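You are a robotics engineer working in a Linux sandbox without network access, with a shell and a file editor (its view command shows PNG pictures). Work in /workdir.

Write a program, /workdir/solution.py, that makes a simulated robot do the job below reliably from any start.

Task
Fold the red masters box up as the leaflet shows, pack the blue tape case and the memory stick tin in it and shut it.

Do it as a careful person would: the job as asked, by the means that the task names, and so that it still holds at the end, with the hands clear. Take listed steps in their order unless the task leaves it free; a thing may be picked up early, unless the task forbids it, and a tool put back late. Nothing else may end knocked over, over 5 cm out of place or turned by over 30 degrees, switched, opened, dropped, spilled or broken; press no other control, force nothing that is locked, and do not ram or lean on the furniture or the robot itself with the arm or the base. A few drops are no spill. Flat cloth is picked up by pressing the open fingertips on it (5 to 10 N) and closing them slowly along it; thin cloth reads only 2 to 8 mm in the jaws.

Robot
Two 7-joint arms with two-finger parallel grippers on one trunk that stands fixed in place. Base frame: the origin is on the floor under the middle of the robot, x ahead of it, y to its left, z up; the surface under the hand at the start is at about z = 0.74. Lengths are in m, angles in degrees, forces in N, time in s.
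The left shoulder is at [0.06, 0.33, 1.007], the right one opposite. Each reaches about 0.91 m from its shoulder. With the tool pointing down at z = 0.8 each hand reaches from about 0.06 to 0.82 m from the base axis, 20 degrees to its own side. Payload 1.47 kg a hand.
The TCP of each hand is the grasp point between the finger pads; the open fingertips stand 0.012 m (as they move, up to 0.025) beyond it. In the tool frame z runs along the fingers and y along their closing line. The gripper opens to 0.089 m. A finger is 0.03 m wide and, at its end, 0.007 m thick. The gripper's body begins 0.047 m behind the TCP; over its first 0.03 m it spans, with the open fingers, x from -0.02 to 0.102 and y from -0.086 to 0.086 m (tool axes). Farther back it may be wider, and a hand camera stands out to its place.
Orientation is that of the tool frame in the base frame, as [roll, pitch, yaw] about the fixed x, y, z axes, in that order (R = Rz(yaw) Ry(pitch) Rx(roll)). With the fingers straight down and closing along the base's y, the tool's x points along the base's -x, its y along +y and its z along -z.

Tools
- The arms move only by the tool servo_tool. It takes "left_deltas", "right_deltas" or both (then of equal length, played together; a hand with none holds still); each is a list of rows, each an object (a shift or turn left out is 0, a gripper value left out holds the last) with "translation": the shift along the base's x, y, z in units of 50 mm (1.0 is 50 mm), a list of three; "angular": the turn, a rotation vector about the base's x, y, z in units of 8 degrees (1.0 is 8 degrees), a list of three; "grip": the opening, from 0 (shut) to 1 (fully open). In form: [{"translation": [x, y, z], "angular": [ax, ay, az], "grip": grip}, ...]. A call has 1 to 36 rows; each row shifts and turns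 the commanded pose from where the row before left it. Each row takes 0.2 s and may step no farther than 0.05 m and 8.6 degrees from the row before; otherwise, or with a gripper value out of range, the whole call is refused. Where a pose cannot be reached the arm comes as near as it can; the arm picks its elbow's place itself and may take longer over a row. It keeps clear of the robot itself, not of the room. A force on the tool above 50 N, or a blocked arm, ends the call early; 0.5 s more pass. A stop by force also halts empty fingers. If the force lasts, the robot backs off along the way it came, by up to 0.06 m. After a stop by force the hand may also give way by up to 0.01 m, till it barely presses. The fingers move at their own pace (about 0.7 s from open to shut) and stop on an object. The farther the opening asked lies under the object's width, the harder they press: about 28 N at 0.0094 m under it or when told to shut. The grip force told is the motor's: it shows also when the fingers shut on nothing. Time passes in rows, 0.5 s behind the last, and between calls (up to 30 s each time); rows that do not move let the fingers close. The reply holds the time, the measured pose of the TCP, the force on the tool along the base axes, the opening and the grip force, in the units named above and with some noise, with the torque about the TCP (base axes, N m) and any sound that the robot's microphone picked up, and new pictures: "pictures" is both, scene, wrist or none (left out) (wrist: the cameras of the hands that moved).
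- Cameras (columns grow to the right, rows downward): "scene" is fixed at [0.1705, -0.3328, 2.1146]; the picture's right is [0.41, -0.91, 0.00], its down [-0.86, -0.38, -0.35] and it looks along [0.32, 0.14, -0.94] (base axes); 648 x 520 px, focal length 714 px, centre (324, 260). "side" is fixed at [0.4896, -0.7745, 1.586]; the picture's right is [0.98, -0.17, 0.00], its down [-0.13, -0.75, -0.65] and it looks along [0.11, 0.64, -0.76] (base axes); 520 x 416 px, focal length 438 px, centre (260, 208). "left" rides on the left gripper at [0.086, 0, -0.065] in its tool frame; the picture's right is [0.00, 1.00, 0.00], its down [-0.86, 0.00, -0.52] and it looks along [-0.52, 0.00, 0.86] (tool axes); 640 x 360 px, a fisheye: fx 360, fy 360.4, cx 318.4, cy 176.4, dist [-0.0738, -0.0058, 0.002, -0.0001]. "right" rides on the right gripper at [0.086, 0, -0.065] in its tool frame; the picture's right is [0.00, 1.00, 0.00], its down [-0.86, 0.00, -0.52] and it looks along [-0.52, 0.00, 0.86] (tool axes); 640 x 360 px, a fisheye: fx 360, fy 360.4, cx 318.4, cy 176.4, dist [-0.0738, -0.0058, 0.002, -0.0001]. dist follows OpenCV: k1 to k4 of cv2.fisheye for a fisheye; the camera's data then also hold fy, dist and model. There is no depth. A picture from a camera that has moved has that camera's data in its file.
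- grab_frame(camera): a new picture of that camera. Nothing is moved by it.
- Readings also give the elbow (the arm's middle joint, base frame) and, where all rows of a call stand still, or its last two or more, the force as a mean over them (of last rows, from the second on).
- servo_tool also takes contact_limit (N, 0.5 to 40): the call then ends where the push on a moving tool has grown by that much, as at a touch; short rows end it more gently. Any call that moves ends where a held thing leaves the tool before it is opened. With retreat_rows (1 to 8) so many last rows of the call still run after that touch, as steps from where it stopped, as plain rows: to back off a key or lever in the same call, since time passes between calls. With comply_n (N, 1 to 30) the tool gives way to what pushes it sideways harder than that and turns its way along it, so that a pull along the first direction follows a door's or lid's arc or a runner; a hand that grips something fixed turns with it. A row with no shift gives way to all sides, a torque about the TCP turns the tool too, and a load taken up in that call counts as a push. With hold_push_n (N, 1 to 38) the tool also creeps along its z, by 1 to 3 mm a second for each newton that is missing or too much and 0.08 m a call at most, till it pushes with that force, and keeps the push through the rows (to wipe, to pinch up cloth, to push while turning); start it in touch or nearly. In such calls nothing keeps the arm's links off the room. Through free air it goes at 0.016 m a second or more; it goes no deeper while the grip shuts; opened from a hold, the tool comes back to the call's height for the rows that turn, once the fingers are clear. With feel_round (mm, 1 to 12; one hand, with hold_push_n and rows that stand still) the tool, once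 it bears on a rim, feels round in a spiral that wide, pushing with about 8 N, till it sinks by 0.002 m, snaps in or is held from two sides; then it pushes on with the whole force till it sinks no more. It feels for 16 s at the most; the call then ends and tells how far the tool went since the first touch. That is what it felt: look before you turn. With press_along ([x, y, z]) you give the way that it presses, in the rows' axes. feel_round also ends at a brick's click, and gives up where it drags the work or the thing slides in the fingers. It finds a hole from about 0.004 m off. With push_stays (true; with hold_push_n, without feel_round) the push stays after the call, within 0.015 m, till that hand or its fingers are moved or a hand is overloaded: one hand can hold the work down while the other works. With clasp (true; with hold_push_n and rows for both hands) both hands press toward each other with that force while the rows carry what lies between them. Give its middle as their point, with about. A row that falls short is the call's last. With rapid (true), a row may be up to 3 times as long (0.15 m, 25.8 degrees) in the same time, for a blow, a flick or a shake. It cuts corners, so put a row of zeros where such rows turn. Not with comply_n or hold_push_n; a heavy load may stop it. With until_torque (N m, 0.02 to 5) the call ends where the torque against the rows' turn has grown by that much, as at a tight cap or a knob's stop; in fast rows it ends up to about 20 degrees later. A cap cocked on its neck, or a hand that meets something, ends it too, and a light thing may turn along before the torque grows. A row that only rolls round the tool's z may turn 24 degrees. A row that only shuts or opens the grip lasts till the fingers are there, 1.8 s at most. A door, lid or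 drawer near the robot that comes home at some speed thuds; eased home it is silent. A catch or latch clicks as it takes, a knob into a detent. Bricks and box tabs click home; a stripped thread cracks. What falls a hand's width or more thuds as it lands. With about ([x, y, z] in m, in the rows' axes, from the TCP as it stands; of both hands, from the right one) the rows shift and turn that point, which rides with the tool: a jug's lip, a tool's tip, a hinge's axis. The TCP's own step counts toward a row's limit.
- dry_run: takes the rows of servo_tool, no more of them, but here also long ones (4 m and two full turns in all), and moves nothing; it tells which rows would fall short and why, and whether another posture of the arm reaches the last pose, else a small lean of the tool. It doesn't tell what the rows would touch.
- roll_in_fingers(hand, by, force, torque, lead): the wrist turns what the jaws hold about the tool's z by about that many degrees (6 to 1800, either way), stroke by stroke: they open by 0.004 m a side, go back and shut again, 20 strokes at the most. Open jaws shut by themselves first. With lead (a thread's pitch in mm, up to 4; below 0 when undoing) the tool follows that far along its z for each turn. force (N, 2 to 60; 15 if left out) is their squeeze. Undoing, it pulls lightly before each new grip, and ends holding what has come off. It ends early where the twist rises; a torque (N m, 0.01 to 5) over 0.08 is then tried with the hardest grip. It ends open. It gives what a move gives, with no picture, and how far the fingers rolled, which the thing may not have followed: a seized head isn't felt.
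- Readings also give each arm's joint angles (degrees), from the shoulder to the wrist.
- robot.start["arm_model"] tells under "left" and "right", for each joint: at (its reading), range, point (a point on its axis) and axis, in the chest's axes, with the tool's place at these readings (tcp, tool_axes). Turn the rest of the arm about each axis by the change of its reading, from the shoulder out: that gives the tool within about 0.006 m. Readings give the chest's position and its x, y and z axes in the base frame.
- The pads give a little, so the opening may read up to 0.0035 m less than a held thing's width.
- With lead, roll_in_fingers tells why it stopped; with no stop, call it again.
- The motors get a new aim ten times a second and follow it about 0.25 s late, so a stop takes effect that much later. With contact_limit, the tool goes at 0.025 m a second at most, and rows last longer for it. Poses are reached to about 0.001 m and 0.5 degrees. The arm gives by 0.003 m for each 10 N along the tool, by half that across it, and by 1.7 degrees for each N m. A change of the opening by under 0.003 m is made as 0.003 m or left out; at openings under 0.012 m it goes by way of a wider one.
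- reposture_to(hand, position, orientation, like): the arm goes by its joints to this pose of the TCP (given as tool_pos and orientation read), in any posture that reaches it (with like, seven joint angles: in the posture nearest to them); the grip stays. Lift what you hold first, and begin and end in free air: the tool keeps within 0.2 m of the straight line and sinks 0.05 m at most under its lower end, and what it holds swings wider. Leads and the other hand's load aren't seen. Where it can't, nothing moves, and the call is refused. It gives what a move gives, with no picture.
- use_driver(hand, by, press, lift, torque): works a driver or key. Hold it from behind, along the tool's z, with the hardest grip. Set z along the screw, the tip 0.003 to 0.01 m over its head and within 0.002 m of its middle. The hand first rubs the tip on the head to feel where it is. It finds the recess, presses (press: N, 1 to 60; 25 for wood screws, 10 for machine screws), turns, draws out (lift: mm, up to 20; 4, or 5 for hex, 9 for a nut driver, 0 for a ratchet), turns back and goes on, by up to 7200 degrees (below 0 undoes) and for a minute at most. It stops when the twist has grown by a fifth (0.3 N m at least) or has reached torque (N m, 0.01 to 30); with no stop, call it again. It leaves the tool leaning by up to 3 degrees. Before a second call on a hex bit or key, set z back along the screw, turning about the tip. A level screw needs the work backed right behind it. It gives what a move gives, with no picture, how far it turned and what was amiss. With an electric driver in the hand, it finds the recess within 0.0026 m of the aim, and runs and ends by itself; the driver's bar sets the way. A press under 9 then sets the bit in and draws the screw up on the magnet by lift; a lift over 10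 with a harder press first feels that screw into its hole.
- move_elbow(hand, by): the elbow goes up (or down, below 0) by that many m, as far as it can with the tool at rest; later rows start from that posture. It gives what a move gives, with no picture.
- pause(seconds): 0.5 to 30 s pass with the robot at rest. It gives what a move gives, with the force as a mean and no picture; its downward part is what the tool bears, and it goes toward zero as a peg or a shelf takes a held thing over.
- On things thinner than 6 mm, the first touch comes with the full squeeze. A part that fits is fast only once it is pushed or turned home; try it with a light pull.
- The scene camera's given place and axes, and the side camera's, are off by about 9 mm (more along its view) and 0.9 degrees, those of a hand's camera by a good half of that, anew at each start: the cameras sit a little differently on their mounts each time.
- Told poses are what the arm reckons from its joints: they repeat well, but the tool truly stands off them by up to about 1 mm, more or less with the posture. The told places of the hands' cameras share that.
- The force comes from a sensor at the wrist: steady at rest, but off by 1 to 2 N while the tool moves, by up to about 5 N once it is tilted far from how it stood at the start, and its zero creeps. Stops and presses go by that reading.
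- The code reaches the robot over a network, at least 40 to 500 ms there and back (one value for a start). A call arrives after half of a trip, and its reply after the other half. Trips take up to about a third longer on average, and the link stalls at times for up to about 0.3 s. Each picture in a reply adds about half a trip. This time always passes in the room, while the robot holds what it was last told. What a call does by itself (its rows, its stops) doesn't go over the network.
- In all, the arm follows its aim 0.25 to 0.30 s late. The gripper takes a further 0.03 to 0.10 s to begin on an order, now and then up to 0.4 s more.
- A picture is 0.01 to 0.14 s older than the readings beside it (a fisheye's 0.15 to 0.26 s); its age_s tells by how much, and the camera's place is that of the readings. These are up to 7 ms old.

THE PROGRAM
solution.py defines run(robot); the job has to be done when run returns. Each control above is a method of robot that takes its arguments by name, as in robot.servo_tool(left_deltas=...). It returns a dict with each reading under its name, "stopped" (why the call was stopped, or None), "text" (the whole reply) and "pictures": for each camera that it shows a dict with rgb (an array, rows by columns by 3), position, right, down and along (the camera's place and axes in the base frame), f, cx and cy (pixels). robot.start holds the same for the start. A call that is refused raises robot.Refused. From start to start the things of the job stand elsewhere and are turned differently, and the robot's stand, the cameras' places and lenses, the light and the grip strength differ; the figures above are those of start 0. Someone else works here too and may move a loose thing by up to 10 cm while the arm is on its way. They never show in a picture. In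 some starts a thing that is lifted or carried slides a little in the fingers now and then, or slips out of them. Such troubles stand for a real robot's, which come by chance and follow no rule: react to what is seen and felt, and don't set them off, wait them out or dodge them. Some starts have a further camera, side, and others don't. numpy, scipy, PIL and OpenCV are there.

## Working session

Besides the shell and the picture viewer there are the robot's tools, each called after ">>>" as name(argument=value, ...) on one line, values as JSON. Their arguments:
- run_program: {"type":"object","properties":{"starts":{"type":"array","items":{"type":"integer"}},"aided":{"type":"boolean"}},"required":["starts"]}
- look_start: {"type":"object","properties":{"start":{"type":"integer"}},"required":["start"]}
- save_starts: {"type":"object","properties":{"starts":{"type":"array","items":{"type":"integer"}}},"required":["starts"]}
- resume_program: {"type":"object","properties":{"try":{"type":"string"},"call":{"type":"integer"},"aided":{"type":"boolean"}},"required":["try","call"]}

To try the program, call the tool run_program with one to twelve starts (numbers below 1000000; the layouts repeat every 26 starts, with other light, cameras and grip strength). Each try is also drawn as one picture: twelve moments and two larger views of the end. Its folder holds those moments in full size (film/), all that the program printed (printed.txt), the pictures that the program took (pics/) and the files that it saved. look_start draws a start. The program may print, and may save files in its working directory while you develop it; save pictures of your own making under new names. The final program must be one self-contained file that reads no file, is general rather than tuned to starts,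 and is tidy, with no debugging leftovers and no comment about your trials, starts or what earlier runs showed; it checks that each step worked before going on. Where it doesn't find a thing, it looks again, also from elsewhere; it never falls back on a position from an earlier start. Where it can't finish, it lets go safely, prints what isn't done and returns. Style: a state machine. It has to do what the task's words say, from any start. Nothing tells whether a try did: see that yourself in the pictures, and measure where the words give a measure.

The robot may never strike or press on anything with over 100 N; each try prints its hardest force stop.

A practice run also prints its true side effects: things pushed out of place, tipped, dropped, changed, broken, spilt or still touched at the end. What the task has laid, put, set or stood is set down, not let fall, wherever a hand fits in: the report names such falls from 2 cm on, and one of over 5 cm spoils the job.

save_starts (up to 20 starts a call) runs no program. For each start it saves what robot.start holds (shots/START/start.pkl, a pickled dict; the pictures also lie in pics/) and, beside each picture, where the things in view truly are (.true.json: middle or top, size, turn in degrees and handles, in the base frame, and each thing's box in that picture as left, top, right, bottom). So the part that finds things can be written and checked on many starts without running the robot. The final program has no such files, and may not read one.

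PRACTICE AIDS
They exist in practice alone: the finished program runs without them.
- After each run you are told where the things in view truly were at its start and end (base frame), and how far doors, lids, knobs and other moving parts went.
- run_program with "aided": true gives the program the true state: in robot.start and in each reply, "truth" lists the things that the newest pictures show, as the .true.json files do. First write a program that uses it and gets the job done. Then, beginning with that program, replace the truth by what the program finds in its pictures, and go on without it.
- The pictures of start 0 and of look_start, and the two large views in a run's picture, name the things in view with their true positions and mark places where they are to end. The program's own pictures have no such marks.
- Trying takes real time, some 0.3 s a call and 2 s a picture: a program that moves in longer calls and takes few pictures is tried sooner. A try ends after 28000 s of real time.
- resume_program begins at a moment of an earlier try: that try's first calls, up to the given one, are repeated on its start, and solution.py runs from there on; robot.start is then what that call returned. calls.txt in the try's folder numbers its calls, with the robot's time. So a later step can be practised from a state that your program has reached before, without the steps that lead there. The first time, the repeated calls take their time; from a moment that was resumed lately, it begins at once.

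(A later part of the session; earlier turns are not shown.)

>>> run_program(starts=[12,19,20,21,22,23,24,25,10], aided=true)

```text
start 12: the program ran to its end; ended at 1146 s after 489 calls; force stops 0; side effects: none; picture: runs/084_start12/film.png
truly, at the start (base frame, m): red masters box middle [0.571, 0.0, 0.741], turned -69.0 degrees; blue tape case middle [0.472, 0.216, 0.748], turned -92.0 degrees; red masters box inside top [0.573, 0.001, 0.743], turned -69.0 degrees; memory stick tin middle [0.512, -0.231, 0.748], turned -163.0 degrees; red masters box right front ear middle [0.525, -0.136, 0.741], turned to 0.0 degrees (shut 90.0, open 0.0); red masters box left front ear middle [0.446, 0.07, 0.741], turned to 0.0 degrees (shut 90.0, open 0.0); red masters box left side middle [0.531, 0.103, 0.741], turned to 0.0 degrees (shut 90.0, open 0.0); red masters box inner wall middle [0.445, -0.048, 0.741], turned to 0.0 degrees (shut 90.0, open 0.0); red masters box wall top middle [0.465, -0.04, 0.741], turned to 0.0 degrees (shut 90.0, open 0.0); red masters box front wall middle [0.486, -0.032, 0.741], turned to -0.0 degrees (shut 90.0, open 0.0); red masters box right side middle [0.611, -0.103, 0.741], turned to 0.0 degrees (shut 90.0, open 0.0); red masters box left back ear middle [0.616, 0.135, 0.741], turned to 0.0 degrees (shut 90.0, open 0.0); red masters box left lid wing middle [0.702, 0.158, 0.741], turned to 0.0 degrees (shut 90.0, open 0.0); red masters box right back ear middle [0.695, -0.071, 0.741], turned to 0.0 degrees (shut 90.0, open 0.0); red masters box back wall middle [0.656, 0.033, 0.741], turned to 0.0 degrees (shut 90.0, open 0.0)
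truly, at the end (base frame, m): red masters box middle [0.521, -0.022, 0.741], turned 1.0 degrees; blue tape case middle [0.487, -0.012, 0.751], turned -89.0 degrees; red masters box inside top [0.521, -0.02, 0.743], turned 1.0 degrees; memory stick tin middle [0.563, -0.013, 0.751], turned 91.0 degrees; red masters box left front ear middle [0.454, -0.091, 0.761], turned to 89.5 degrees (shut 90.0, open 0.0)
truly, parts that move: red masters box right front ear turns from 90 (shut) to 0 (open) degrees: 0 at the start, -27.9 to 141.9 on the way, 89.5 at the end; red masters box left front ear turns from 90 (shut) to 0 (open) degrees: 0 at the start, -27.9 to 143.6 on the way, 89.5 at the end; red masters box left side turns from 90 (shut) to 0 (open) degrees: 0 at the start, 0 to 146.3 on the way, 89.3 at the end; red masters box inner wall turns from 90 (shut) to 0 (open) degrees: 0 at the start, -1.2 to 108.1 on the way, 91.3 at the end; red masters box wall top turns from 90 (shut) to 0 (open) degrees: 0 at the start, 0 to 102 on the way, 87.7 at the end; red masters box front wall turns from 90 (shut) to 0 (open) degrees: -0 at the start, -0 to 91.1 on the way, 89.2 at the end; red masters box right side turns from 90 (shut) to 0 (open) degrees: 0 at the start, 0 to 146.3 on the way, 89.3 at the end; red masters box left back ear turns from 90 (shut) to 0 (open) degrees: 0 at the start, -27.9 to 145.3 on the way, 89.2 at the end
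The box is folded, packed and shut.

start 19: the program ran to its end; ended at 1121 s after 472 calls; force stops 0; side effects: none; picture: runs/084_start19/film.png
truly, at the start (base frame, m): red masters box middle [0.605, -0.052, 0.741], turned -54.0 degrees; blue tape case middle [0.561, 0.174, 0.748], turned -89.0 degrees; red masters box inside top [0.607, -0.051, 0.743], turned -54.0 degrees; memory stick tin middle [0.565, -0.369, 0.748], turned -83.0 degrees; red masters box left side middle [0.54, 0.037, 0.741], turned to 0.0 degrees (shut 90.0, open 0.0); red masters box left back ear middle [0.613, 0.09, 0.741], turned to 0.0 degrees (shut 90.0, open 0.0); red masters box left front ear middle [0.466, -0.017, 0.741], turned to 0.0 degrees (shut 90.0, open 0.0); red masters box left lid wing middle [0.69, 0.135, 0.741], turned to 0.0 degrees (shut 90.0, open 0.0); red masters box back wall middle [0.679, 0.002, 0.741], turned to 0.0 degrees (shut 90.0, open 0.0); red masters box front wall middle [0.532, -0.106, 0.741], turned to -0.0 degrees (shut 90.0, open 0.0); red masters box wall top middle [0.514, -0.119, 0.741], turned to 0.0 degrees (shut 90.0, open 0.0); red masters box inner wall middle [0.496, -0.132, 0.741], turned to 0.0 degrees (shut 90.0, open 0.0); red masters box lid middle [0.748, 0.052, 0.741], turned to 0.0 degrees (shut 90.0, open 0.0); red masters box right front ear middle [0.597, -0.195, 0.741], turned to 0.0 degrees (shut 90.0, open 0.0); red masters box lid flap middle [0.813, 0.1, 0.741], turned to 0.0 degrees (shut 90.0, open 0.0); red masters box right side middle [0.671, -0.141, 0.741], turned to 0.0 degrees (shut 90.0, open 0.0)
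truly, at the end (base frame, m): red masters box middle [0.521, -0.024, 0.741], turned 0.0 degrees; blue tape case middle [0.483, -0.015, 0.751], turned -90.0 degrees; red masters box inside top [0.521, -0.023, 0.743], turned 0.0 degrees; memory stick tin middle [0.558, -0.016, 0.751], turned -89.0 degrees; red masters box left front ear middle [0.453, -0.093, 0.761], turned to 89.5 degrees (shut 90.0, open 0.0)
truly, parts that move: red masters box left side turns from 90 (shut) to 0 (open) degrees: 0 at the start, 0 to 145.9 on the way, 89.3 at the end; red masters box left back ear turns from 90 (shut) to 0 (open) degrees: 0 at the start, -27.8 to 147.7 on the way, 89.2 at the end; red masters box left front ear turns from 90 (shut) to 0 (open) degrees: 0 at the start, -27.9 to 140.5 on the way, 89.5 at the end; red masters box left lid wing turns from 90 (shut) to 0 (open) degrees: 0 at the start, 0 to 156 on the way, 90.3 at the end; red masters box back wall turns from 90 (shut) to 0 (open) degrees: 0 at the start, -0.1 to 90.7 on the way, 86.7 at the end; red masters box front wall turns from 90 (shut) to 0 (open) degrees: -0 at the start, -0 to 91.2 on the way, 89.2 at the end; red masters box wall top turns from 90 (shut) to 0 (open) degrees: 0 at the start, 0 to 104.1 on the way, 90.2 at the end; red masters box inner wall turns from 90 (shut) to 0 (open) degrees: 0 at the start, -0.6 to 108.5 on the way, 88.7 at the end
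The box is folded, packed and shut.

start 20: the program ran to its end; ended at 1311 s after 492 calls; force stops 0; side effects: none; picture: runs/084_start20/film.png
truly, at the start (base frame, m): red masters box middle [0.585, 0.059, 0.741], turned -93.0 degrees; blue tape case middle [0.432, 0.218, 0.748], turned -84.0 degrees; red masters box inside top [0.587, 0.059, 0.743], turned -93.0 degrees; memory stick tin middle [0.433, -0.183, 0.748], turned 43.0 degrees; red masters box right front ear middle [0.487, -0.045, 0.741], turned to 0.0 degrees (shut 90.0, open 0.0); red masters box right side middle [0.578, -0.051, 0.741], turned to 0.0 degrees (shut 90.0, open 0.0); red masters box left front ear middle [0.5, 0.175, 0.741], turned to 0.0 degrees (shut 90.0, open 0.0); red masters box inner wall middle [0.45, 0.068, 0.741], turned to 0.0 degrees (shut 90.0, open 0.0); red masters box wall top middle [0.472, 0.066, 0.741], turned to 0.0 degrees (shut 90.0, open 0.0); red masters box front wall middle [0.494, 0.065, 0.741], turned to -0.0 degrees (shut 90.0, open 0.0); red masters box left side middle [0.592, 0.17, 0.741], turned to 0.0 degrees (shut 90.0, open 0.0); red masters box right back ear middle [0.668, -0.056, 0.741], turned to 0.0 degrees (shut 90.0, open 0.0); red masters box left back ear middle [0.682, 0.164, 0.741], turned to 0.0 degrees (shut 90.0, open 0.0); red masters box back wall middle [0.676, 0.054, 0.741], turned to 0.0 degrees (shut 90.0, open 0.0)
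truly, at the end (base frame, m): red masters box middle [0.511, -0.032, 0.741], turned 0.0 degrees; blue tape case middle [0.471, -0.019, 0.751], turned -90.0 degrees; red masters box inside top [0.511, -0.03, 0.743], turned 0.0 degrees; memory stick tin middle [0.546, -0.026, 0.751], turned 90.0 degrees; red masters box left front ear middle [0.443, -0.1, 0.761], turned to 89.5 degrees (shut 90.0, open 0.0)
truly, parts that move: red masters box right front ear turns from 90 (shut) to 0 (open) degrees: 0 at the start, -34.8 to 134.6 on the way, 89.5 at the end; red masters box right side turns from 90 (shut) to 0 (open) degrees: 0 at the start, 0 to 147.9 on the way, 89.4 at the end; red masters box left front ear turns from 90 (shut) to 0 (open) degrees: 0 at the start, -25.8 to 142.2 on the way, 89.5 at the end; red masters box inner wall turns from 90 (shut) to 0 (open) degrees: 0 at the start, -0.6 to 108.2 on the way, 87.2 at the end; red masters box wall top turns from 90 (shut) to 0 (open) degrees: 0 at the start, 0 to 100 on the way, 91.7 at the end; red masters box front wall turns from 90 (shut) to 0 (open) degrees: -0 at the start, -0 to 90.6 on the way, 89.2 at the end; red masters box left side turns from 90 (shut) to 0 (open) degrees: 0 at the start, 0 to 145.1 on the way, 89.2 at the end; red masters box right back ear turns from 90 (shut) to 0 (open) degrees: 0 at the start, -34.8 to 148.4 on the way, 89.2 at the end
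The box is folded, packed and shut.

start 21: the program ran to its end; ended at 1102 s after 459 calls; force stops 0; side effects: none; picture: runs/084_start21/film.png
truly, at the start (base frame, m): red masters box middle [0.58, 0.074, 0.741], turned -79.0 degrees; blue tape case middle [0.492, 0.266, 0.748], turned -90.0 degrees; red masters box inside top [0.582, 0.075, 0.743], turned -79.0 degrees; memory stick tin middle [0.497, -0.181, 0.748], turned 18.0 degrees; red masters box right front ear middle [0.511, -0.051, 0.741], turned to 0.0 degrees (shut 90.0, open 0.0); red masters box right side middle [0.601, -0.034, 0.741], turned to 0.0 degrees (shut 90.0, open 0.0); red masters box wall top middle [0.469, 0.053, 0.741], turned to 0.0 degrees (shut 90.0, open 0.0); red masters box inner wall middle [0.447, 0.049, 0.741], turned to 0.0 degrees (shut 90.0, open 0.0); red masters box front wall middle [0.491, 0.057, 0.741], turned to -0.0 degrees (shut 90.0, open 0.0); red masters box right back ear middle [0.689, -0.017, 0.741], turned to 0.0 degrees (shut 90.0, open 0.0); red masters box left front ear middle [0.469, 0.165, 0.741], turned to 0.0 degrees (shut 90.0, open 0.0); red masters box back wall middle [0.669, 0.091, 0.741], turned to 0.0 degrees (shut 90.0, open 0.0); red masters box left side middle [0.559, 0.183, 0.741], turned to 0.0 degrees (shut 90.0, open 0.0); red masters box right lid wing middle [0.775, 0.009, 0.741], turned to 0.0 degrees (shut 90.0, open 0.0); red masters box left back ear middle [0.648, 0.2, 0.741], turned to 0.0 degrees (shut 90.0, open 0.0); red masters box lid middle [0.753, 0.107, 0.741], turned to 0.0 degrees (shut 90.0, open 0.0)
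truly, at the end (base frame, m): red masters box middle [0.519, -0.022, 0.741], turned 1.0 degrees; blue tape case middle [0.482, -0.011, 0.751], turned -89.0 degrees; red masters box inside top [0.519, -0.02, 0.743], turned 1.0 degrees; memory stick tin middle [0.559, -0.013, 0.751], turned -89.0 degrees; red masters box left front ear middle [0.451, -0.091, 0.761], turned to 89.5 degrees (shut 90.0, open 0.0)
truly, parts that move: red masters box right front ear turns from 90 (shut) to 0 (open) degrees: 0 at the start, -31.9 to 142.2 on the way, 89.5 at the end; red masters box right side turns from 90 (shut) to 0 (open) degrees: 0 at the start, 0 to 147.3 on the way, 89.3 at the end; red masters box wall top turns from 90 (shut) to 0 (open) degrees: 0 at the start, 0 to 101.7 on the way, 90.3 at the end; red masters box inner wall turns from 90 (shut) to 0 (open) degrees: 0 at the start, -1.2 to 108 on the way, 88.7 at the end; red masters box front wall turns from 90 (shut) to 0 (open) degrees: -0 at the start, -0 to 90.7 on the way, 89.2 at the end; red masters box right back ear turns from 90 (shut) to 0 (open) degrees: 0 at the start, -31.9 to 145.7 on the way, 89.3 at the end; red masters box left front ear turns from 90 (shut) to 0 (open) degrees: 0 at the start, -25.4 to 139 on the way, 89.5 at the end; red masters box back wall turns from 90 (shut) to 0 (open) degrees: 0 at the start, -0.4 to 90.7 on the way, 86.8 at the end
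The box is folded, packed and shut.

start 22: the program ran to its end; ended at 1169 s after 483 calls; force stops 0; side effects: none; picture: runs/084_start22/film.png
truly, at the start (base frame, m): red masters box middle [0.524, 0.113, 0.741], turned -79.0 degrees; blue tape case middle [0.506, 0.296, 0.748], turned -89.0 degrees; red masters box inside top [0.526, 0.113, 0.743], turned -79.0 degrees; memory stick tin middle [0.523, -0.189, 0.748], turned -89.0 degrees; red masters box left front ear middle [0.413, 0.204, 0.741], turned to 0.0 degrees (shut 90.0, open 0.0); red masters box left side middle [0.503, 0.222, 0.741], turned to 0.0 degrees (shut 90.0, open 0.0); red masters box front wall middle [0.435, 0.096, 0.741], turned to -0.0 degrees (shut 90.0, open 0.0); red masters box wall top middle [0.413, 0.092, 0.741], turned to 0.0 degrees (shut 90.0, open 0.0); red masters box inner wall middle [0.391, 0.088, 0.741], turned to 0.0 degrees (shut 90.0, open 0.0); red masters box left back ear middle [0.592, 0.238, 0.741], turned to 0.0 degrees (shut 90.0, open 0.0); red masters box back wall middle [0.613, 0.13, 0.741], turned to 0.0 degrees (shut 90.0, open 0.0); red masters box right front ear middle [0.454, -0.013, 0.741], turned to 0.0 degrees (shut 90.0, open 0.0); red masters box right side middle [0.545, 0.004, 0.741], turned to 0.0 degrees (shut 90.0, open 0.0); red masters box left lid wing middle [0.681, 0.246, 0.741], turned to 0.0 degrees (shut 90.0, open 0.0); red masters box right back ear middle [0.633, 0.021, 0.741], turned to 0.0 degrees (shut 90.0, open 0.0); red masters box lid middle [0.697, 0.146, 0.741], turned to 0.0 degrees (shut 90.0, open 0.0)
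truly, at the end (base frame, m): red masters box middle [0.519, -0.022, 0.741], turned 1.0 degrees; blue tape case middle [0.483, -0.013, 0.751], turned -88.0 degrees; red masters box inside top [0.519, -0.02, 0.743], turned 1.0 degrees; memory stick tin middle [0.559, -0.01, 0.751], turned -88.0 degrees; red masters box left front ear middle [0.452, -0.092, 0.761], turned to 89.5 degrees (shut 90.0, open 0.0)
truly, parts that move: red masters box left front ear turns from 90 (shut) to 0 (open) degrees: 0 at the start, -33.9 to 140 on the way, 89.5 at the end; red masters box left side turns from 90 (shut) to 0 (open) degrees: 0 at the start, 0 to 147.7 on the way, 89.2 at the end; red masters box front wall turns from 90 (shut) to 0 (open) degrees: -0 at the start, -0 to 90.7 on the way, 89.2 at the end; red masters box wall top turns from 90 (shut) to 0 (open) degrees: 0 at the start, 0 to 100.1 on the way, 91.1 at the end; red masters box inner wall turns from 90 (shut) to 0 (open) degrees: 0 at the start, -0.8 to 108.4 on the way, 87.8 at the end; red masters box left back ear turns from 90 (shut) to 0 (open) degrees: 0 at the start, -33.8 to 146 on the way, 89.2 at the end; red masters box back wall turns from 90 (shut) to 0 (open) degrees: 0 at the start, -0.1 to 90.7 on the way, 86.7 at the end; red masters box right front ear turns from 90 (shut) to 0 (open) degrees: 0 at the start, -31.2 to 146.3 on the way, 89.5 at the end
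The box is folded, packed and shut.

start 23: the program ran to its end; ended at 1233 s after 455 calls; force stops 0; side effects: none; picture: runs/084_start23/film.png
truly, at the start (base frame, m): red masters box middle [0.501, 0.049, 0.741], turned -65.0 degrees; blue tape case middle [0.474, 0.283, 0.748], turned 141.0 degrees; red masters box inside top [0.503, 0.049, 0.743], turned -65.0 degrees; memory stick tin middle [0.442, -0.161, 0.748], turned -86.0 degrees; red masters box right front ear middle [0.464, -0.09, 0.741], turned to 0.0 degrees (shut 90.0, open 0.0); red masters box right side middle [0.548, -0.052, 0.741], turned to 0.0 degrees (shut 90.0, open 0.0); red masters box front wall middle [0.419, 0.011, 0.741], turned to -0.0 degrees (shut 90.0, open 0.0); red masters box wall top middle [0.399, 0.001, 0.741], turned to 0.0 degrees (shut 90.0, open 0.0); red masters box inner wall middle [0.379, -0.008, 0.741], turned to 0.0 degrees (shut 90.0, open 0.0); red masters box left side middle [0.455, 0.149, 0.741], turned to 0.0 degrees (shut 90.0, open 0.0); red masters box left front ear middle [0.372, 0.111, 0.741], turned to 0.0 degrees (shut 90.0, open 0.0); red masters box right back ear middle [0.629, -0.014, 0.741], turned to 0.0 degrees (shut 90.0, open 0.0); red masters box left back ear middle [0.537, 0.186, 0.741], turned to 0.0 degrees (shut 90.0, open 0.0); red masters box back wall middle [0.584, 0.087, 0.741], turned to 0.0 degrees (shut 90.0, open 0.0); red masters box left lid wing middle [0.622, 0.215, 0.741], turned to 0.0 degrees (shut 90.0, open 0.0); red masters box right lid wing middle [0.706, 0.031, 0.741], turned to 0.0 degrees (shut 90.0, open 0.0)
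truly, at the end (base frame, m): red masters box middle [0.516, -0.024, 0.741], turned 0.0 degrees; blue tape case middle [0.479, -0.014, 0.751], turned -90.0 degrees; red masters box inside top [0.516, -0.022, 0.743], turned 0.0 degrees; memory stick tin middle [0.554, -0.017, 0.751], turned -90.0 degrees; red masters box left front ear middle [0.448, -0.092, 0.761], turned to 89.5 degrees (shut 90.0, open 0.0)
truly, parts that move: red masters box right front ear turns from 90 (shut) to 0 (open) degrees: 0 at the start, -37.6 to 140.1 on the way, 89.5 at the end; red masters box right side turns from 90 (shut) to 0 (open) degrees: 0 at the start, 0 to 148.6 on the way, 89.3 at the end; red masters box front wall turns from 90 (shut) to 0 (open) degrees: -0 at the start, -0 to 90.7 on the way, 89.2 at the end; red masters box wall top turns from 90 (shut) to 0 (open) degrees: 0 at the start, 0 to 98.9 on the way, 91.3 at the end; red masters box inner wall turns from 90 (shut) to 0 (open) degrees: 0 at the start, -0.3 to 108.2 on the way, 87.6 at the end; red masters box left side turns from 90 (shut) to 0 (open) degrees: 0 at the start, 0 to 145.7 on the way, 89.3 at the end; red masters box left front ear turns from 90 (shut) to 0 (open) degrees: 0 at the start, -27.2 to 141.2 on the way, 89.5 at the end; red masters box right back ear turns from 90 (shut) to 0 (open) degrees: 0 at the start, -37.5 to 148 on the way, 89.2 at the end
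The box is folded, packed and shut.

start 24: the program ran to its end; ended at 1326 s after 533 calls; force stops 0; side effects: none; picture: runs/084_start24/film.png
truly, at the start (base frame, m): red masters box middle [0.505, 0.119, 0.741], turned -90.0 degrees; blue tape case middle [0.46, 0.286, 0.748], turned 6.0 degrees; red masters box inside top [0.507, 0.119, 0.743], turned -90.0 degrees; memory stick tin middle [0.443, -0.157, 0.748], turned -97.0 degrees; red masters box right front ear middle [0.414, 0.008, 0.741], turned to 0.0 degrees (shut 90.0, open 0.0); red masters box right side middle [0.506, 0.008, 0.741], turned to 0.0 degrees (shut 90.0, open 0.0); red masters box right back ear middle [0.596, 0.009, 0.741], turned to 0.0 degrees (shut 90.0, open 0.0); red masters box front wall middle [0.414, 0.118, 0.741], turned to -0.0 degrees (shut 90.0, open 0.0); red masters box wall top middle [0.392, 0.118, 0.741], turned to 0.0 degrees (shut 90.0, open 0.0); red masters box inner wall middle [0.37, 0.118, 0.741], turned to 0.0 degrees (shut 90.0, open 0.0); red masters box left front ear middle [0.412, 0.229, 0.741], turned to 0.0 degrees (shut 90.0, open 0.0); red masters box left side middle [0.504, 0.23, 0.741], turned to 0.0 degrees (shut 90.0, open 0.0); red masters box back wall middle [0.596, 0.12, 0.741], turned to 0.0 degrees (shut 90.0, open 0.0); red masters box right lid wing middle [0.684, 0.019, 0.741], turned to 0.0 degrees (shut 90.0, open 0.0); red masters box left back ear middle [0.594, 0.23, 0.741], turned to 0.0 degrees (shut 90.0, open 0.0); red masters box lid middle [0.681, 0.121, 0.741], turned to 0.0 degrees (shut 90.0, open 0.0)
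truly, at the end (base frame, m): red masters box middle [0.517, -0.024, 0.741], turned 0.0 degrees; blue tape case middle [0.479, -0.014, 0.751], turned 91.0 degrees; red masters box inside top [0.517, -0.022, 0.743], turned 0.0 degrees; memory stick tin middle [0.556, -0.015, 0.751], turned -89.0 degrees; red masters box left front ear middle [0.449, -0.093, 0.761], turned to 89.5 degrees (shut 90.0, open 0.0)
truly, parts that move: red masters box right front ear turns from 90 (shut) to 0 (open) degrees: 0 at the start, -27.9 to 143.6 on the way, 89.5 at the end; red masters box right side turns from 90 (shut) to 0 (open) degrees: 0 at the start, 0 to 146.3 on the way, 89.1 at the end; red masters box right back ear turns from 90 (shut) to 0 (open) degrees: 0 at the start, -27.9 to 146.3 on the way, 89.2 at the end; red masters box front wall turns from 90 (shut) to 0 (open) degrees: -0 at the start, -0 to 90.7 on the way, 89.2 at the end; red masters box wall top turns from 90 (shut) to 0 (open) degrees: 0 at the start, 0 to 99.2 on the way, 89.1 at the end; red masters box inner wall turns from 90 (shut) to 0 (open) degrees: 0 at the start, 0 to 108.3 on the way, 89.8 at the end; red masters box left front ear turns from 90 (shut) to 0 (open) degrees: 0 at the start, -26 to 138.4 on the way, 89.5 at the end; red masters box left side turns from 90 (shut) to 0 (open) degrees: 0 at the start, 0 to 145.2 on the way, 89.1 at the end
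The box is folded, packed and shut.

start 25: the program ran to its end; ended at 1124 s after 457 calls; force stops 0; side effects: none; picture: runs/084_start25/film.png
truly, at the start (base frame, m): red masters box middle [0.56, -0.007, 0.741], turned -96.0 degrees; blue tape case middle [0.416, 0.279, 0.748], turned -84.0 degrees; red masters box inside top [0.562, -0.007, 0.743], turned -96.0 degrees; memory stick tin middle [0.495, -0.238, 0.748], turned -86.0 degrees; red masters box right front ear middle [0.458, -0.108, 0.741], turned to 0.0 degrees (shut 90.0, open 0.0); red masters box right side middle [0.549, -0.117, 0.741], turned to 0.0 degrees (shut 90.0, open 0.0); red masters box right back ear middle [0.639, -0.126, 0.741], turned to 0.0 degrees (shut 90.0, open 0.0); red masters box left front ear middle [0.479, 0.112, 0.741], turned to 0.0 degrees (shut 90.0, open 0.0); red masters box front wall middle [0.469, 0.002, 0.741], turned to -0.0 degrees (shut 90.0, open 0.0); red masters box wall top middle [0.447, 0.004, 0.741], turned to 0.0 degrees (shut 90.0, open 0.0); red masters box inner wall middle [0.425, 0.006, 0.741], turned to 0.0 degrees (shut 90.0, open 0.0); red masters box left side middle [0.571, 0.103, 0.741], turned to 0.0 degrees (shut 90.0, open 0.0); red masters box back wall middle [0.65, -0.016, 0.741], turned to 0.0 degrees (shut 90.0, open 0.0); red masters box right lid wing middle [0.728, -0.125, 0.741], turned to 0.0 degrees (shut 90.0, open 0.0); red masters box left back ear middle [0.66, 0.094, 0.741], turned to 0.0 degrees (shut 90.0, open 0.0); box leaflet middle [0.776, -0.38, 0.873], turned -74.0 degrees
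truly, at the end (base frame, m): red masters box middle [0.517, -0.023, 0.741], turned -1.0 degrees; blue tape case middle [0.481, -0.018, 0.751], turned -92.0 degrees; red masters box inside top [0.517, -0.022, 0.743], turned -1.0 degrees; memory stick tin middle [0.556, -0.015, 0.751], turned -91.0 degrees; red masters box left front ear middle [0.447, -0.091, 0.761], turned to 89.5 degrees (shut 90.0, open 0.0)
truly, parts that move: red masters box right front ear turns from 90 (shut) to 0 (open) degrees: 0 at the start, -27.9 to 140.8 on the way, 89.5 at the end; red masters box right side turns from 90 (shut) to 0 (open) degrees: 0 at the start, 0 to 146.3 on the way, 89.4 at the end; red masters box right back ear turns from 90 (shut) to 0 (open) degrees: 0 at the start, -27.9 to 147.7 on the way, 89.3 at the end; red masters box left front ear turns from 90 (shut) to 0 (open) degrees: 0 at the start, -27.9 to 143.7 on the way, 89.5 at the end; red masters box front wall turns from 90 (shut) to 0 (open) degrees: -0 at the start, -0 to 90.7 on the way, 89.2 at the end; red masters box wall top turns from 90 (shut) to 0 (open) degrees: 0 at the start, 0 to 98.8 on the way, 88.9 at the end; red masters box inner wall turns from 90 (shut) to 0 (open) degrees: 0 at the start, -0.6 to 108.2 on the way, 90 at the end; red masters box left side turns from 90 (shut) to 0 (open) degrees: 0 at the start, 0 to 146.2 on the way, 89.4 at the end
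The box is folded, packed and shut.

start 10: the program ran to its end; ended at 1282 s after 521 calls; force stops 1, the hardest at 50 N; side effects: none; picture: runs/084_start10/film.png
truly, at the start (base frame, m): red masters box middle [0.633, -0.098, 0.741], turned 114.0 degrees; blue tape case middle [0.489, 0.121, 0.748], turned -85.0 degrees; red masters box inside top [0.631, -0.098, 0.743], turned 114.0 degrees; memory stick tin middle [0.541, -0.359, 0.748], turned -83.0 degrees; red masters box left lid wing middle [0.512, -0.264, 0.741], turned to 0.0 degrees (shut 90.0, open 0.0); red masters box lid middle [0.472, -0.171, 0.741], turned to 0.0 degrees (shut 90.0, open 0.0); red masters box lid flap middle [0.399, -0.204, 0.741], turned to 0.0 degrees (shut 90.0, open 0.0); red masters box left back ear middle [0.597, -0.235, 0.741], turned to 0.0 degrees (shut 90.0, open 0.0); red masters box back wall middle [0.55, -0.135, 0.741], turned to 0.0 degrees (shut 90.0, open 0.0); red masters box right back ear middle [0.505, -0.035, 0.741], turned to 0.0 degrees (shut 90.0, open 0.0); red masters box left side middle [0.679, -0.198, 0.741], turned to 0.0 degrees (shut 90.0, open 0.0); red masters box right lid wing middle [0.428, -0.08, 0.741], turned to 0.0 degrees (shut 90.0, open 0.0); red masters box right side middle [0.587, 0.003, 0.741], turned to 0.0 degrees (shut 90.0, open 0.0); red masters box right front ear middle [0.671, 0.041, 0.741], turned to 0.0 degrees (shut 90.0, open 0.0); red masters box left front ear middle [0.762, -0.16, 0.741], turned to 0.0 degrees (shut 90.0, open 0.0); red masters box front wall middle [0.715, -0.06, 0.741], turned to -0.0 degrees (shut 90.0, open 0.0)
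truly, at the end (base frame, m): red masters box middle [0.521, -0.021, 0.741], turned 0.0 degrees; blue tape case middle [0.488, -0.015, 0.751], turned -90.0 degrees; red masters box inside top [0.521, -0.02, 0.743], turned 0.0 degrees; memory stick tin middle [0.563, -0.012, 0.751], turned -89.0 degrees; red masters box left front ear middle [0.453, -0.09, 0.761], turned to 89.5 degrees (shut 90.0, open 0.0)
truly, parts that move: red masters box left lid wing turns from 90 (shut) to 0 (open) degrees: 0 at the start, 0 to 158.2 on the way, 91.1 at the end; red masters box lid turns from 90 (shut) to 0 (open) degrees: 0 at the start, 0 to 94.7 on the way, 94.7 at the end; red masters box lid flap turns from 90 (shut) to 0 (open) degrees: 0 at the start, 0 to 128.1 on the way, 85 at the end; red masters box left back ear turns from 90 (shut) to 0 (open) degrees: 0 at the start, -26.3 to 143.3 on the way, 89.3 at the end; red masters box back wall turns from 90 (shut) to 0 (open) degrees: 0 at the start, -0.2 to 90.7 on the way, 88.1 at the end; red masters box right back ear turns from 90 (shut) to 0 (open) degrees: 0 at the start, -20.6 to 145.4 on the way, 89.3 at the end; red masters box left side turns from 90 (shut) to 0 (open) degrees: 0 at the start, 0 to 145.3 on the way, 89.4 at the end; red masters box right lid wing turns from 90 (shut) to 0 (open) degrees: 0 at the start, 0 to 160.7 on the way, 94.2 at the end
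clear_tape_away: the left hand does not hold its load
fold_first_side: the left arm stopped in row 5 (right hand): the force on the tool passed its limit at 50 N (the readings are from after the stop); the commanded pose is now the measured one
The box is folded, packed and shut.
```

```bash
cd /workdir; ./S 084 '^>>|STOP|Trace|Error|END|calls|[2-9]\] call|  ! .*(reach|clear|thud)' 150; cat v/scene.txt; sed -n '/clear_tape_away\]/,/fold_first_side1/p' runs/084_start10/log.txt | cut -c1-150
```

```text
== 084_start10
>> clear_tape_away: the left hand does not hold its load
   STOP 62 stopped in row 5 (right hand): the force on the tool passed its limit at 50 N (the readings are from after the stop); the commanded pose is
>> fold_first_side: the left arm stopped in row 5 (right hand): the force on the tool passed its limit at 50 N (the readings are from after the stop);
[fold_first_side2] call 101 t=263
[fold_wings_and_flap2] call 436 t=1098
>> The box is folded, packed and shut.
END LS=89 RS=89 LF=90 RF=90 LB=89 RB=89 FW=89 WT=89 IW=90 BW=88 LID=95 LW=91 RW=94 FL=85
calls 521 t 1281.9
== 084_start12
[shut_lid2] call 476 t=1115
>> The box is folded, packed and shut.
END LS=89 RS=89 LF=90 RF=90 LB=89 RB=89 FW=89 WT=88 IW=91 BW=87 LID=94 LW=90 RW=94 FL=85
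calls 489 t 1146.3
== 084_start19
[fold_wings_and_flap2] call 387 t=941
>> The box is folded, packed and shut.
END LS=89 RS=89 LF=90 RF=90 LB=89 RB=89 FW=89 WT=90 IW=89 BW=87 LID=94 LW=90 RW=98 FL=86
calls 472 t 1120.7
== 084_start20
[fold_wings_and_flap2] call 403 t=1086
>> The box is folded, packed and shut.
END LS=89 RS=89 LF=90 RF=90 LB=89 RB=89 FW=89 WT=92 IW=87 BW=87 LID=92 LW=91 RW=97 FL=86
calls 492 t 1309.8
== 084_start21
>> The box is folded, packed and shut.
END LS=89 RS=89 LF=90 RF=90 LB=89 RB=89 FW=89 WT=90 IW=89 BW=87 LID=95 LW=90 RW=94 FL=84
calls 459 t 1102.0
== 084_start22
[shut_lid2] call 470 t=1135
>> The box is folded, packed and shut.
END LS=89 RS=89 LF=90 RF=90 LB=89 RB=89 FW=89 WT=91 IW=88 BW=87 LID=94 LW=90 RW=94 FL=86
calls 483 t 1168.3
== 084_start23
>> The box is folded, packed and shut.
END LS=89 RS=89 LF=90 RF=90 LB=89 RB=89 FW=89 WT=91 IW=88 BW=87 LID=95 LW=90 RW=94 FL=85
calls 455 t 1232.1
== 084_start24
[fold_front2] call 321 t=845
[fold_wings_and_flap2] call 452 t=1141
>> The box is folded, packed and shut.
END LS=89 RS=89 LF=90 RF=90 LB=89 RB=89 FW=89 WT=89 IW=90 BW=87 LID=94 LW=89 RW=98 FL=85
calls 533 t 1325.3
== 084_start25
>> The box is folded, packed and shut.
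END LS=89 RS=89 LF=90 RF=90 LB=90 RB=89 FW=89 WT=89 IW=90 BW=87 LID=95 LW=91 RW=92 FL=85
calls 457 t 1123.7
0:0/12,-/12,0/10,0/8 1:0/11,0/11,0/8,0/9 2:0/11,0/6,0/12,0/11 3:0/12,-/11,0/2,0/9 4:0/12,0/11,0/10,1/10 5:1/12,0/12,0/9,0/8 6:0/11,7/11,0/8,0/3 7:0/11,-/11,1/9,0/7 8:0/11,-/12,0/9,0/9 9:0/12,-/10,0/12,0/9 10:0/12,6/11,0/10,0/11 11:0/11,3/11,0/5,0/7 12:0/11,-/10,0/4,0/9 13:0/10,-/9,0/6,0/7 14:1/11,0/11,0/9,0/9 15:0/10,9/11,1/6,0/9 16:11/12,-/12,0/5,-/6 17:0/10,-/8,0/8,0/10 18:0/12,-/11,2/9,0/10 19:1/12,-/11,-/10,0/11 20:0/12,3/11,0/8,0/9 21:0/10,-/9,0/12,0/11 22:0/12,1/11,0/7,0/8 23:0/11,-/10,0/10,0/9 24:0/11,0/11,0/10,0/10 25:0/11,0/10,0/12,0/8 198.9090404510498
[clear_tape_away] call 22 t=62
  item tape case 25 490,124,95 true [489. 121.   8.] -85 tilt 0
>> clear_tape_away: the left hand does not hold its load
[clear_tape_away1] call 37 t=94
  item tape case 39 522,439,0 true [522. 440.   8.] -179 tilt 0
[clear_tin_away] call 39 t=97
  item tin 44 543,-360,97 true [ 541. -359.    8.] -83 tilt 0
[fold_first_side] call 44 t=111
  fit measure 47 err [-0.9  2.1] 0.3 99/99/89/90 RS~0 | 
  fit hold_bo 53 err [-2.2 -0. ] -0.5 81 | 
     lift_e 56 aim [   0.  -121.7    0.9] at [  -0.2 -121.8    1.9] w40.0 F [-0.2 -0.3  1.8]  
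     lift_e 57 aim [   0.  -112.7   -0.4] at [  -0.3 -114.2    1.8] w40.9 F [-0.3 -3.4  5.9]  
     lift_e 58 aim [   0.  -108.7   -0.1] at [  -0.1 -109.6    1.7] w40.3 F [-0.4 -2.6  4.1]  
     lift_e 59 aim [   0.  -104.7   -0.5] at [  -0.1 -108.2    1.8] w41.9 F [ 2.2 -8.2  6.4]  
     lift_e 60 aim [   0.  -100.7    0.1] at [  -0.7 -107.2    1.8] w43.2 F [  4.  -13.5   7.9]  
     lift_e 61 aim [  0.  -99.    1.2] at [  -0.8 -107.     1.8] w43.2 F [  2.9 -13.7   6.4]  
   STOP 62 stopped in row 5 (right hand): the force on the tool passed its limit at 50 N (the readings are from after the stop); the commanded pose is
>> fold_first_side: the left arm stopped in row 5 (right hand): the force on the tool passed its limit at 50 N (the readings are from after the stop);
[fold_first_side1] call 67 t=177
```

```bash
cd /workdir; sed -n '/\[shut_lid\]/,$p' runs/084_start12/log.txt | cut -c1-150; sed -n '/\[shut_lid\]/,/shut_lid1/p' runs/084_start22/log.txt | cut -c1-150;  sed -n '/\[shut_lid1\]/,+3p' runs/084_start22/log.txt | cut -c1-150; echo; awk '$1>=49 && $1<=63' runs/084_start10/trace.txt | cut -c1-200 | sed 's/ J\[\[.*\], \[/ J[/'
```

```text
[shut_lid] call 417 t=985
  fit measure 419 err [ 2.1 -1. ] 0.6 96/96/76/77/82/79 BW~15 LID~3 | 
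  after raise_lid 427 BW=91 LID=37
     tuck_l 428 aim [48.2  0.  85. ] at [49.1 -0.3 85. ] w57.8 F [1.1 0.2 1.9]  LB=90 RB=90 LID=41
     lower_ 432 aim [48.2  0.  45. ] at [48.6 -0.8 44.7] w58.1 F [-0.2  0.1  3.1]  LID=71
     tuck_l 433 aim [-68.9   0.   43.4] at [-69.3  -0.4  42.6] w0.0 F [-2.2 -0.6 -0.2]  BW=89 LID=70 FL=110
     lower_ 435 aim [48.2  0.  35.2] at [48.3 -1.1 38.3] w58.7 F [2.2 1.9 9.5]  LB=89 RB=89 BW=85 LID=82 FL=108
     lower_ 437 aim [48.2  0.  33.1] at [47.9 -1.1 37.6] w59.1 F [ 2.   2.2 10.9]  FL=108
     lower_ 439 aim [48.2  0.  31.9] at [47.6 -1.  36.7] w59.1 F [ 1.9  2.3 11.8]  LID=84 FL=106
     tuck_l 440 aim [-144.9    0.    78.4] at [-145.1   -0.7   78.9] w0.0 F [ 0.3 -0.2  0.2]  BW=87 LID=90 FL=88
     lower_ 442 aim [48.2  0.  25.3] at [47.8 -1.  26.5] w58.1 F [0.9 0.4 4.9]  LB=91 RB=91 BW=88 LID=93 FL=87
     tuck_l 444 aim [58.2  0.  75.3] at [59.1 -1.3 74.6] w57.8 F [0.8 0.3 0.4]  LB=89 RB=89 BW=87 LID=95 FL=85
  after tuck_lid 445 
[shut_lid1] call 445 t=1043
  fit measure 449 err [ 1.6 -3.5] 1.0 55/52/57/64/72/77 BW~87 LID~93 | 
  fit shut_li 454 err [-0.8 -0. ] 0.9 97/97 BW~84 LID~77 | 
  after raise_lid 462 
     tuck_l 463 aim [48.2  0.  85. ] at [48.4  0.2 85.1] w58.1 F [0.7 0.2 0.4]  
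     lower_ 467 aim [48.2 -0.  44.9] at [48.5  0.1 43.8] w58.1 F [0.6 0.  0. ]  
     tuck_l 468 aim [-68.9   0.   43.4] at [-68.9   0.8  43.8] w0.0 F [ 0.1 -0.2 -0.1]  
     lower_ 470 aim [48.2 -0.  37.8] at [48.4  0.4 37.5] w58.1 F [0.6 0.3 0.3]  
     tuck_l 471 aim [-144.9    0.    78.4] at [-144.9   -0.1   78.3] w0.0 F [-0.3 -0.5 -0.2]  
     lower_ 473 aim [48.2 -0.  30.4] at [48.3  0.1 29.8] w58.1 F [0.6 0.2 0.2]  
     tuck_l 475 aim [58.2 -0.  80.4] at [58.7  0.6 79.9] w58.1 F [0.7 0.4 0.2]  
  after tuck_lid 476 
[shut_lid2] call 476 t=1115
  fit measure 480 err [1.8 1.2] 0.1 57/56/53/72/68/80 BW~87 LID~93 | 
  fit shut_li 485 err [-1.1  0.2] 0.1 97/98 BW~84 LID~96 | 
>> The box is folded, packed and shut.
END LS=89 RS=89 LF=90 RF=90 LB=89 RB=89 FW=89 WT=88 IW=91 BW=87 LID=94 LW=90 RW=94 FL=85
calls 489 t 1146.3
[shut_lid] call 419 t=1023
  fit measure 421 err [ 0.  -1.5] 0.5 97/96/76/78/82/78 BW~19 LID~-1 | 
  after raise_lid 429 LS=89 BW=91 LID=38
     tuck_l 430 aim [48.2  0.  85. ] at [49.1 -0.6 84.4] w57.7 F [0.3 0.  1.2]  LB=90 RB=90 LID=42
     lower_ 434 aim [48.2  0.  45.5] at [47.5 -1.1 45. ] w58.1 F [-0.7 -0.2  2.3]  LID=71
     tuck_l 435 aim [-68.9   0.   43.4] at [-69.8  -0.1  43.7] w0.0 F [-2.8  0.6 -0.6]  BW=90 LID=70 FL=108
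     lower_ 437 aim [48.2  0.  35.5] at [48.6 -1.6 38. ] w58.8 F [1.4 1.7 7.3]  LB=89 RB=89 BW=85 LID=83 FL=107
     lower_ 439 aim [48.2  0.  33.9] at [48.7 -1.6 37.5] w58.8 F [1.2 2.  8. ]  
     tuck_l 440 aim [-144.9    0.    78.4] at [-145.8    0.5   78.8] w0.0 F [-0.4 -0.1 -0.6]  BW=86 LID=87 FL=89
     lower_ 442 aim [48.2  0.  26.6] at [48.2 -1.5 26.8] w58.1 F [-0.1 -0.1  3.7]  LID=94 FL=86
     tuck_l 444 aim [58.2  0.  76.6] at [58.2 -1.3 75.9] w57.7 F [-0.3  0.3 -0.2]  
  after tuck_lid 445 
[shut_lid1] call 445 t=1082
[shut_lid1] call 445 t=1082
  fit measure 449 err [-0.1 -2. ] 0.7 55/53/50/77/70/76 BW~85 LID~55 | 
  after raise_lid 456 
     tuck_l 457 aim [48.2  0.  85. ] at [48.9 -0.6 84.9] w58.1 F [-0.3  0.1 -0.1]  

49 132 servo R hold_box/lower L[299.9 449.6 244.2] F[ 0.1  0.2 -0.1] w0.0 R[ 653.  -141.9   76.1] F[ 0.4  0.1 -0.1] w49.7 J[11, 41, 1, 83, 16, 59, 69]]
50 135 servo R hold_box/lower L[299.9 449.6 244.3] F[ 0.1  0.2 -0.2] w0.0 R[ 653.3 -142.    33.4] F[0.3 0.1 0.3] w49.7 J[11, 45, 2, 84, 17, 54, 67]]
51 138 servo R hold_box/press L[299.1 449.8 244.4] F[ 0.1  0.2 -0.2] w0.0 R[ 653.3 -141.8   26.6] F[-6.2 -0.4 34.7] w55.3 J[11, 45, 2, 85, 17, 52, 67]]
52 143 servo L hold_box/view_from L[554.8   7.3 181.9] F[ 0.3 -0.3  0.1] w88.7 R[ 653.4 -141.8   26.6] F[-6.9 -0.4 35.8] w55.6 J[11, 45, 2, 85, 17, 52, 67]]
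54 148 servo L lift_edge/lower L[584.1  16.7  79.1] F[ 0.4 -0.2 -0.1] w40.0 R[ 653.5 -141.9   26.6] F[-6.7 -0.4 35.7] w55.6 J[11, 45, 2, 85, 17, 52, 67]]
55 151 servo L lift_edge/lower L[584.8  16.   30. ] F[0.2 0.2 0.1] w40.0 R[ 653.6 -141.9   26.5] F[-6.6 -0.4 35.6] w55.6 J[11, 45, 2, 85, 17, 52, 67]]
56 152 servo L fold_panel/lift_edge L[584.4  16.4  25.6] F[0.1 0.4 1.8] w40.0 R[ 653.6 -141.9   26.5] F[-6.5 -0.4 35.5] w55.6 J[11, 45, 2, 85, 17, 52, 67]]
57 154 servo L fold_panel/lift_edge L[587.7   9.4  25.4] F[-1.1  3.2  5.9] w40.9 R[ 653.6 -141.9   26.6] F[-6.3 -0.4 35.3] w55.3 J[11, 45, 2, 85, 17, 52, 67]]
58 156 servo L fold_panel/lift_edge L[589.4   5.2  25.4] F[-0.7  2.5  4.1] w40.3 R[ 653.7 -141.9   26.5] F[-6.3 -0.4 35.3] w55.3 J[11, 45, 2, 85, 17, 52, 67]]
59 157 servo L fold_panel/lift_edge L[590.2   3.7  25.4] F[-5.4  6.6  6.4] w41.9 R[ 653.7 -142.    26.6] F[-6.1 -0.5 35. ] w55.3 J[11, 45, 2, 85, 17, 51, 67]]
60 159 servo L fold_panel/lift_edge L[591.2   2.9  25.2] F[-9.2 10.6  7.9] w43.2 R[ 653.9 -142.    27. ] F[-5.8 -0.6 34.7] w55.3 J[11, 45, 2, 86, 17, 51, 67]]
61 161 servo L fold_panel/lift_edge L[591.4   2.7  25.2] F[-8.3 11.3  6.4] w43.2 R[ 654.  -142.2   26.9] F[-5.6 -0.8 34.6] w55.3 J[11, 45, 2, 86, 17, 51, 67]]
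62 162 servo L fold_panel/lift_edge L[592.2   1.3  25.6] F[-6.1 11.6 -0.1] w40.0 R[ 656.7 -144.5   28.6] F[-4.4 -2.1 36. ] w50.0 J[11, 45, 1, 85, 17, 52, 67]]
63 165 servo L park/rise L[592.7   1.7 214.4] F[0.1 0.5 0.1] w40.0 R[ 657.1 -144.3   28.8] F[ 0.6 -0.8  3.7] w50.0 J[11, 45, 1, 85, 17, 52, 67]]
```

```bash
cd /workdir; sed -n '/\[fold_front\]/,/fold_back_wall/p' runs/084_start24/log.txt | cut -c1-140
```

```text
[fold_front] call 214 t=564
  fit measure 219 err [-2.3  1.5] 0.1 96/92/68/66/76/59 FW~0 WT~0 IW~0 LS~85 RS~85 | 
  fit measure 226 err [4.8 1.5] 0.4 81/83/47/62/66/51 FW~22 WT~0 IW~0 LS~85 RS~85 | 
  fit hold_bo 231 err [0.8 1. ] 0.5 62 | 
  after crease_wall_top 241 
     roll_i 243 aim [-66.3   0.   41.1] at [-65.3  -1.   40.7] w38.9 F [ 0.2  0.7 -0.2]  
     roll_i 244 aim [-63.    0.   35.5] at [-61.9  -0.6  36.3] w31.9 F [ 0.   0.7 -0.2]  
     roll_i 245 aim [-63.   0.  28.] at [-62.2  -0.9  28.6] w31.9 F [ 0.1  0.7 -0.2]  
     roll_i 246 aim [-63.    0.   19.9] at [-62.1  -1.1  20.2] w31.9 F [-0.   0.6 -0.5]  
     roll_i 247 aim [-63.   0.  12.] at [-62.2  -1.2  12.1] w28.7 F [ 0.   0.4 -0.7]  
     roll_i 248 aim [-63.   0.   4.] at [-62.1  -0.8   3.5] w28.7 F [ 0.1  0.5 -0.6]  
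     roll_i 249 aim [-68.   0.   6.] at [-66.6  -0.8   6.2] w0.0 F [ 0.1  0.5 -0.7]  
  after roll_inner_wall 252 
  after press_tabs_home 268 LF=65 RF=78
[fold_front1] call 268 t=710
  fit measure 275 err [3.8 1.8] 0.0 90/81/54/65/75/51 FW~0 WT~0 IW~0 LS~85 RS~85 | 
  fit hold_bo 280 err [0.8 0.7] 0.2 97 | 
  after raise_front 291 LS=77 RS=82 LF=77 RF=80 FW=45 WT=1 IW=1
  fit fold_fr 293 err [1.5 0.9] 1.0 34/35/79 FW~45 WT~1 IW~1 LS~82 RS~82 | 
  after crease_wall_top 303 RS=81 FW=34 WT=56
     roll_i 305 aim [-66.3   0.   41.1] at [-64.7  -0.2  41.9] w39.1 F [-2.1  0.5  2.7]  LS=78 LF=100 RF=94 FW=81 WT=76 IW=4
     roll_i 306 aim [-63.    0.   35.5] at [-59.5  -0.5  39.2] w32.5 F [0.1 2.1 6. ]  LS=83 RS=84 LF=110 RF=103 FW=85 WT=80 IW=8
     roll_i 307 aim [-63.   0.  28.] at [-59.3  -0.8  31.9] w31.6 F [-0.1  1.4  6.4]  LS=92 RS=91 LF=106 RF=100 WT=95
     roll_i 308 aim [-63.    0.   19.9] at [-58.   -0.8  31.9] w33.6 F [-2.1  8.9 20.4]  RS=89 LF=105 RF=89 WT=92 IW=14
     roll_i 310 aim [-63.   0.  12.] at [-60.9  -0.   12.1] w30.7 F [ 3.5 -0.3  1.4]  LS=90 RS=90 LF=89 FW=88 WT=97 IW=49
     roll_i 311 aim [-63.   0.   4.] at [-61.7   0.2   4.2] w30.4 F [2.9 0.1 1.3]  IW=54
     roll_i 312 aim [-68.   0.   6.] at [-68.5   0.2   4.4] w9.6 F [ 2.8 -0.9 -0.6]  LS=88 RS=88 FW=90 WT=72 IW=108
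  after roll_inner_wall 315 WT=79 IW=100
   ! 317 heard: click, click
  after press_tabs_home 321 LS=89 RS=89 WT=91 IW=88
[fold_front2] call 321 t=845
  fit measure 328 err [1.4 1.8] 0.1 57/56/51/61/56/98 FW~89 WT~87 IW~92 LS~89 RS~89 | 
[fold_back_wall] call 328 t=861
```

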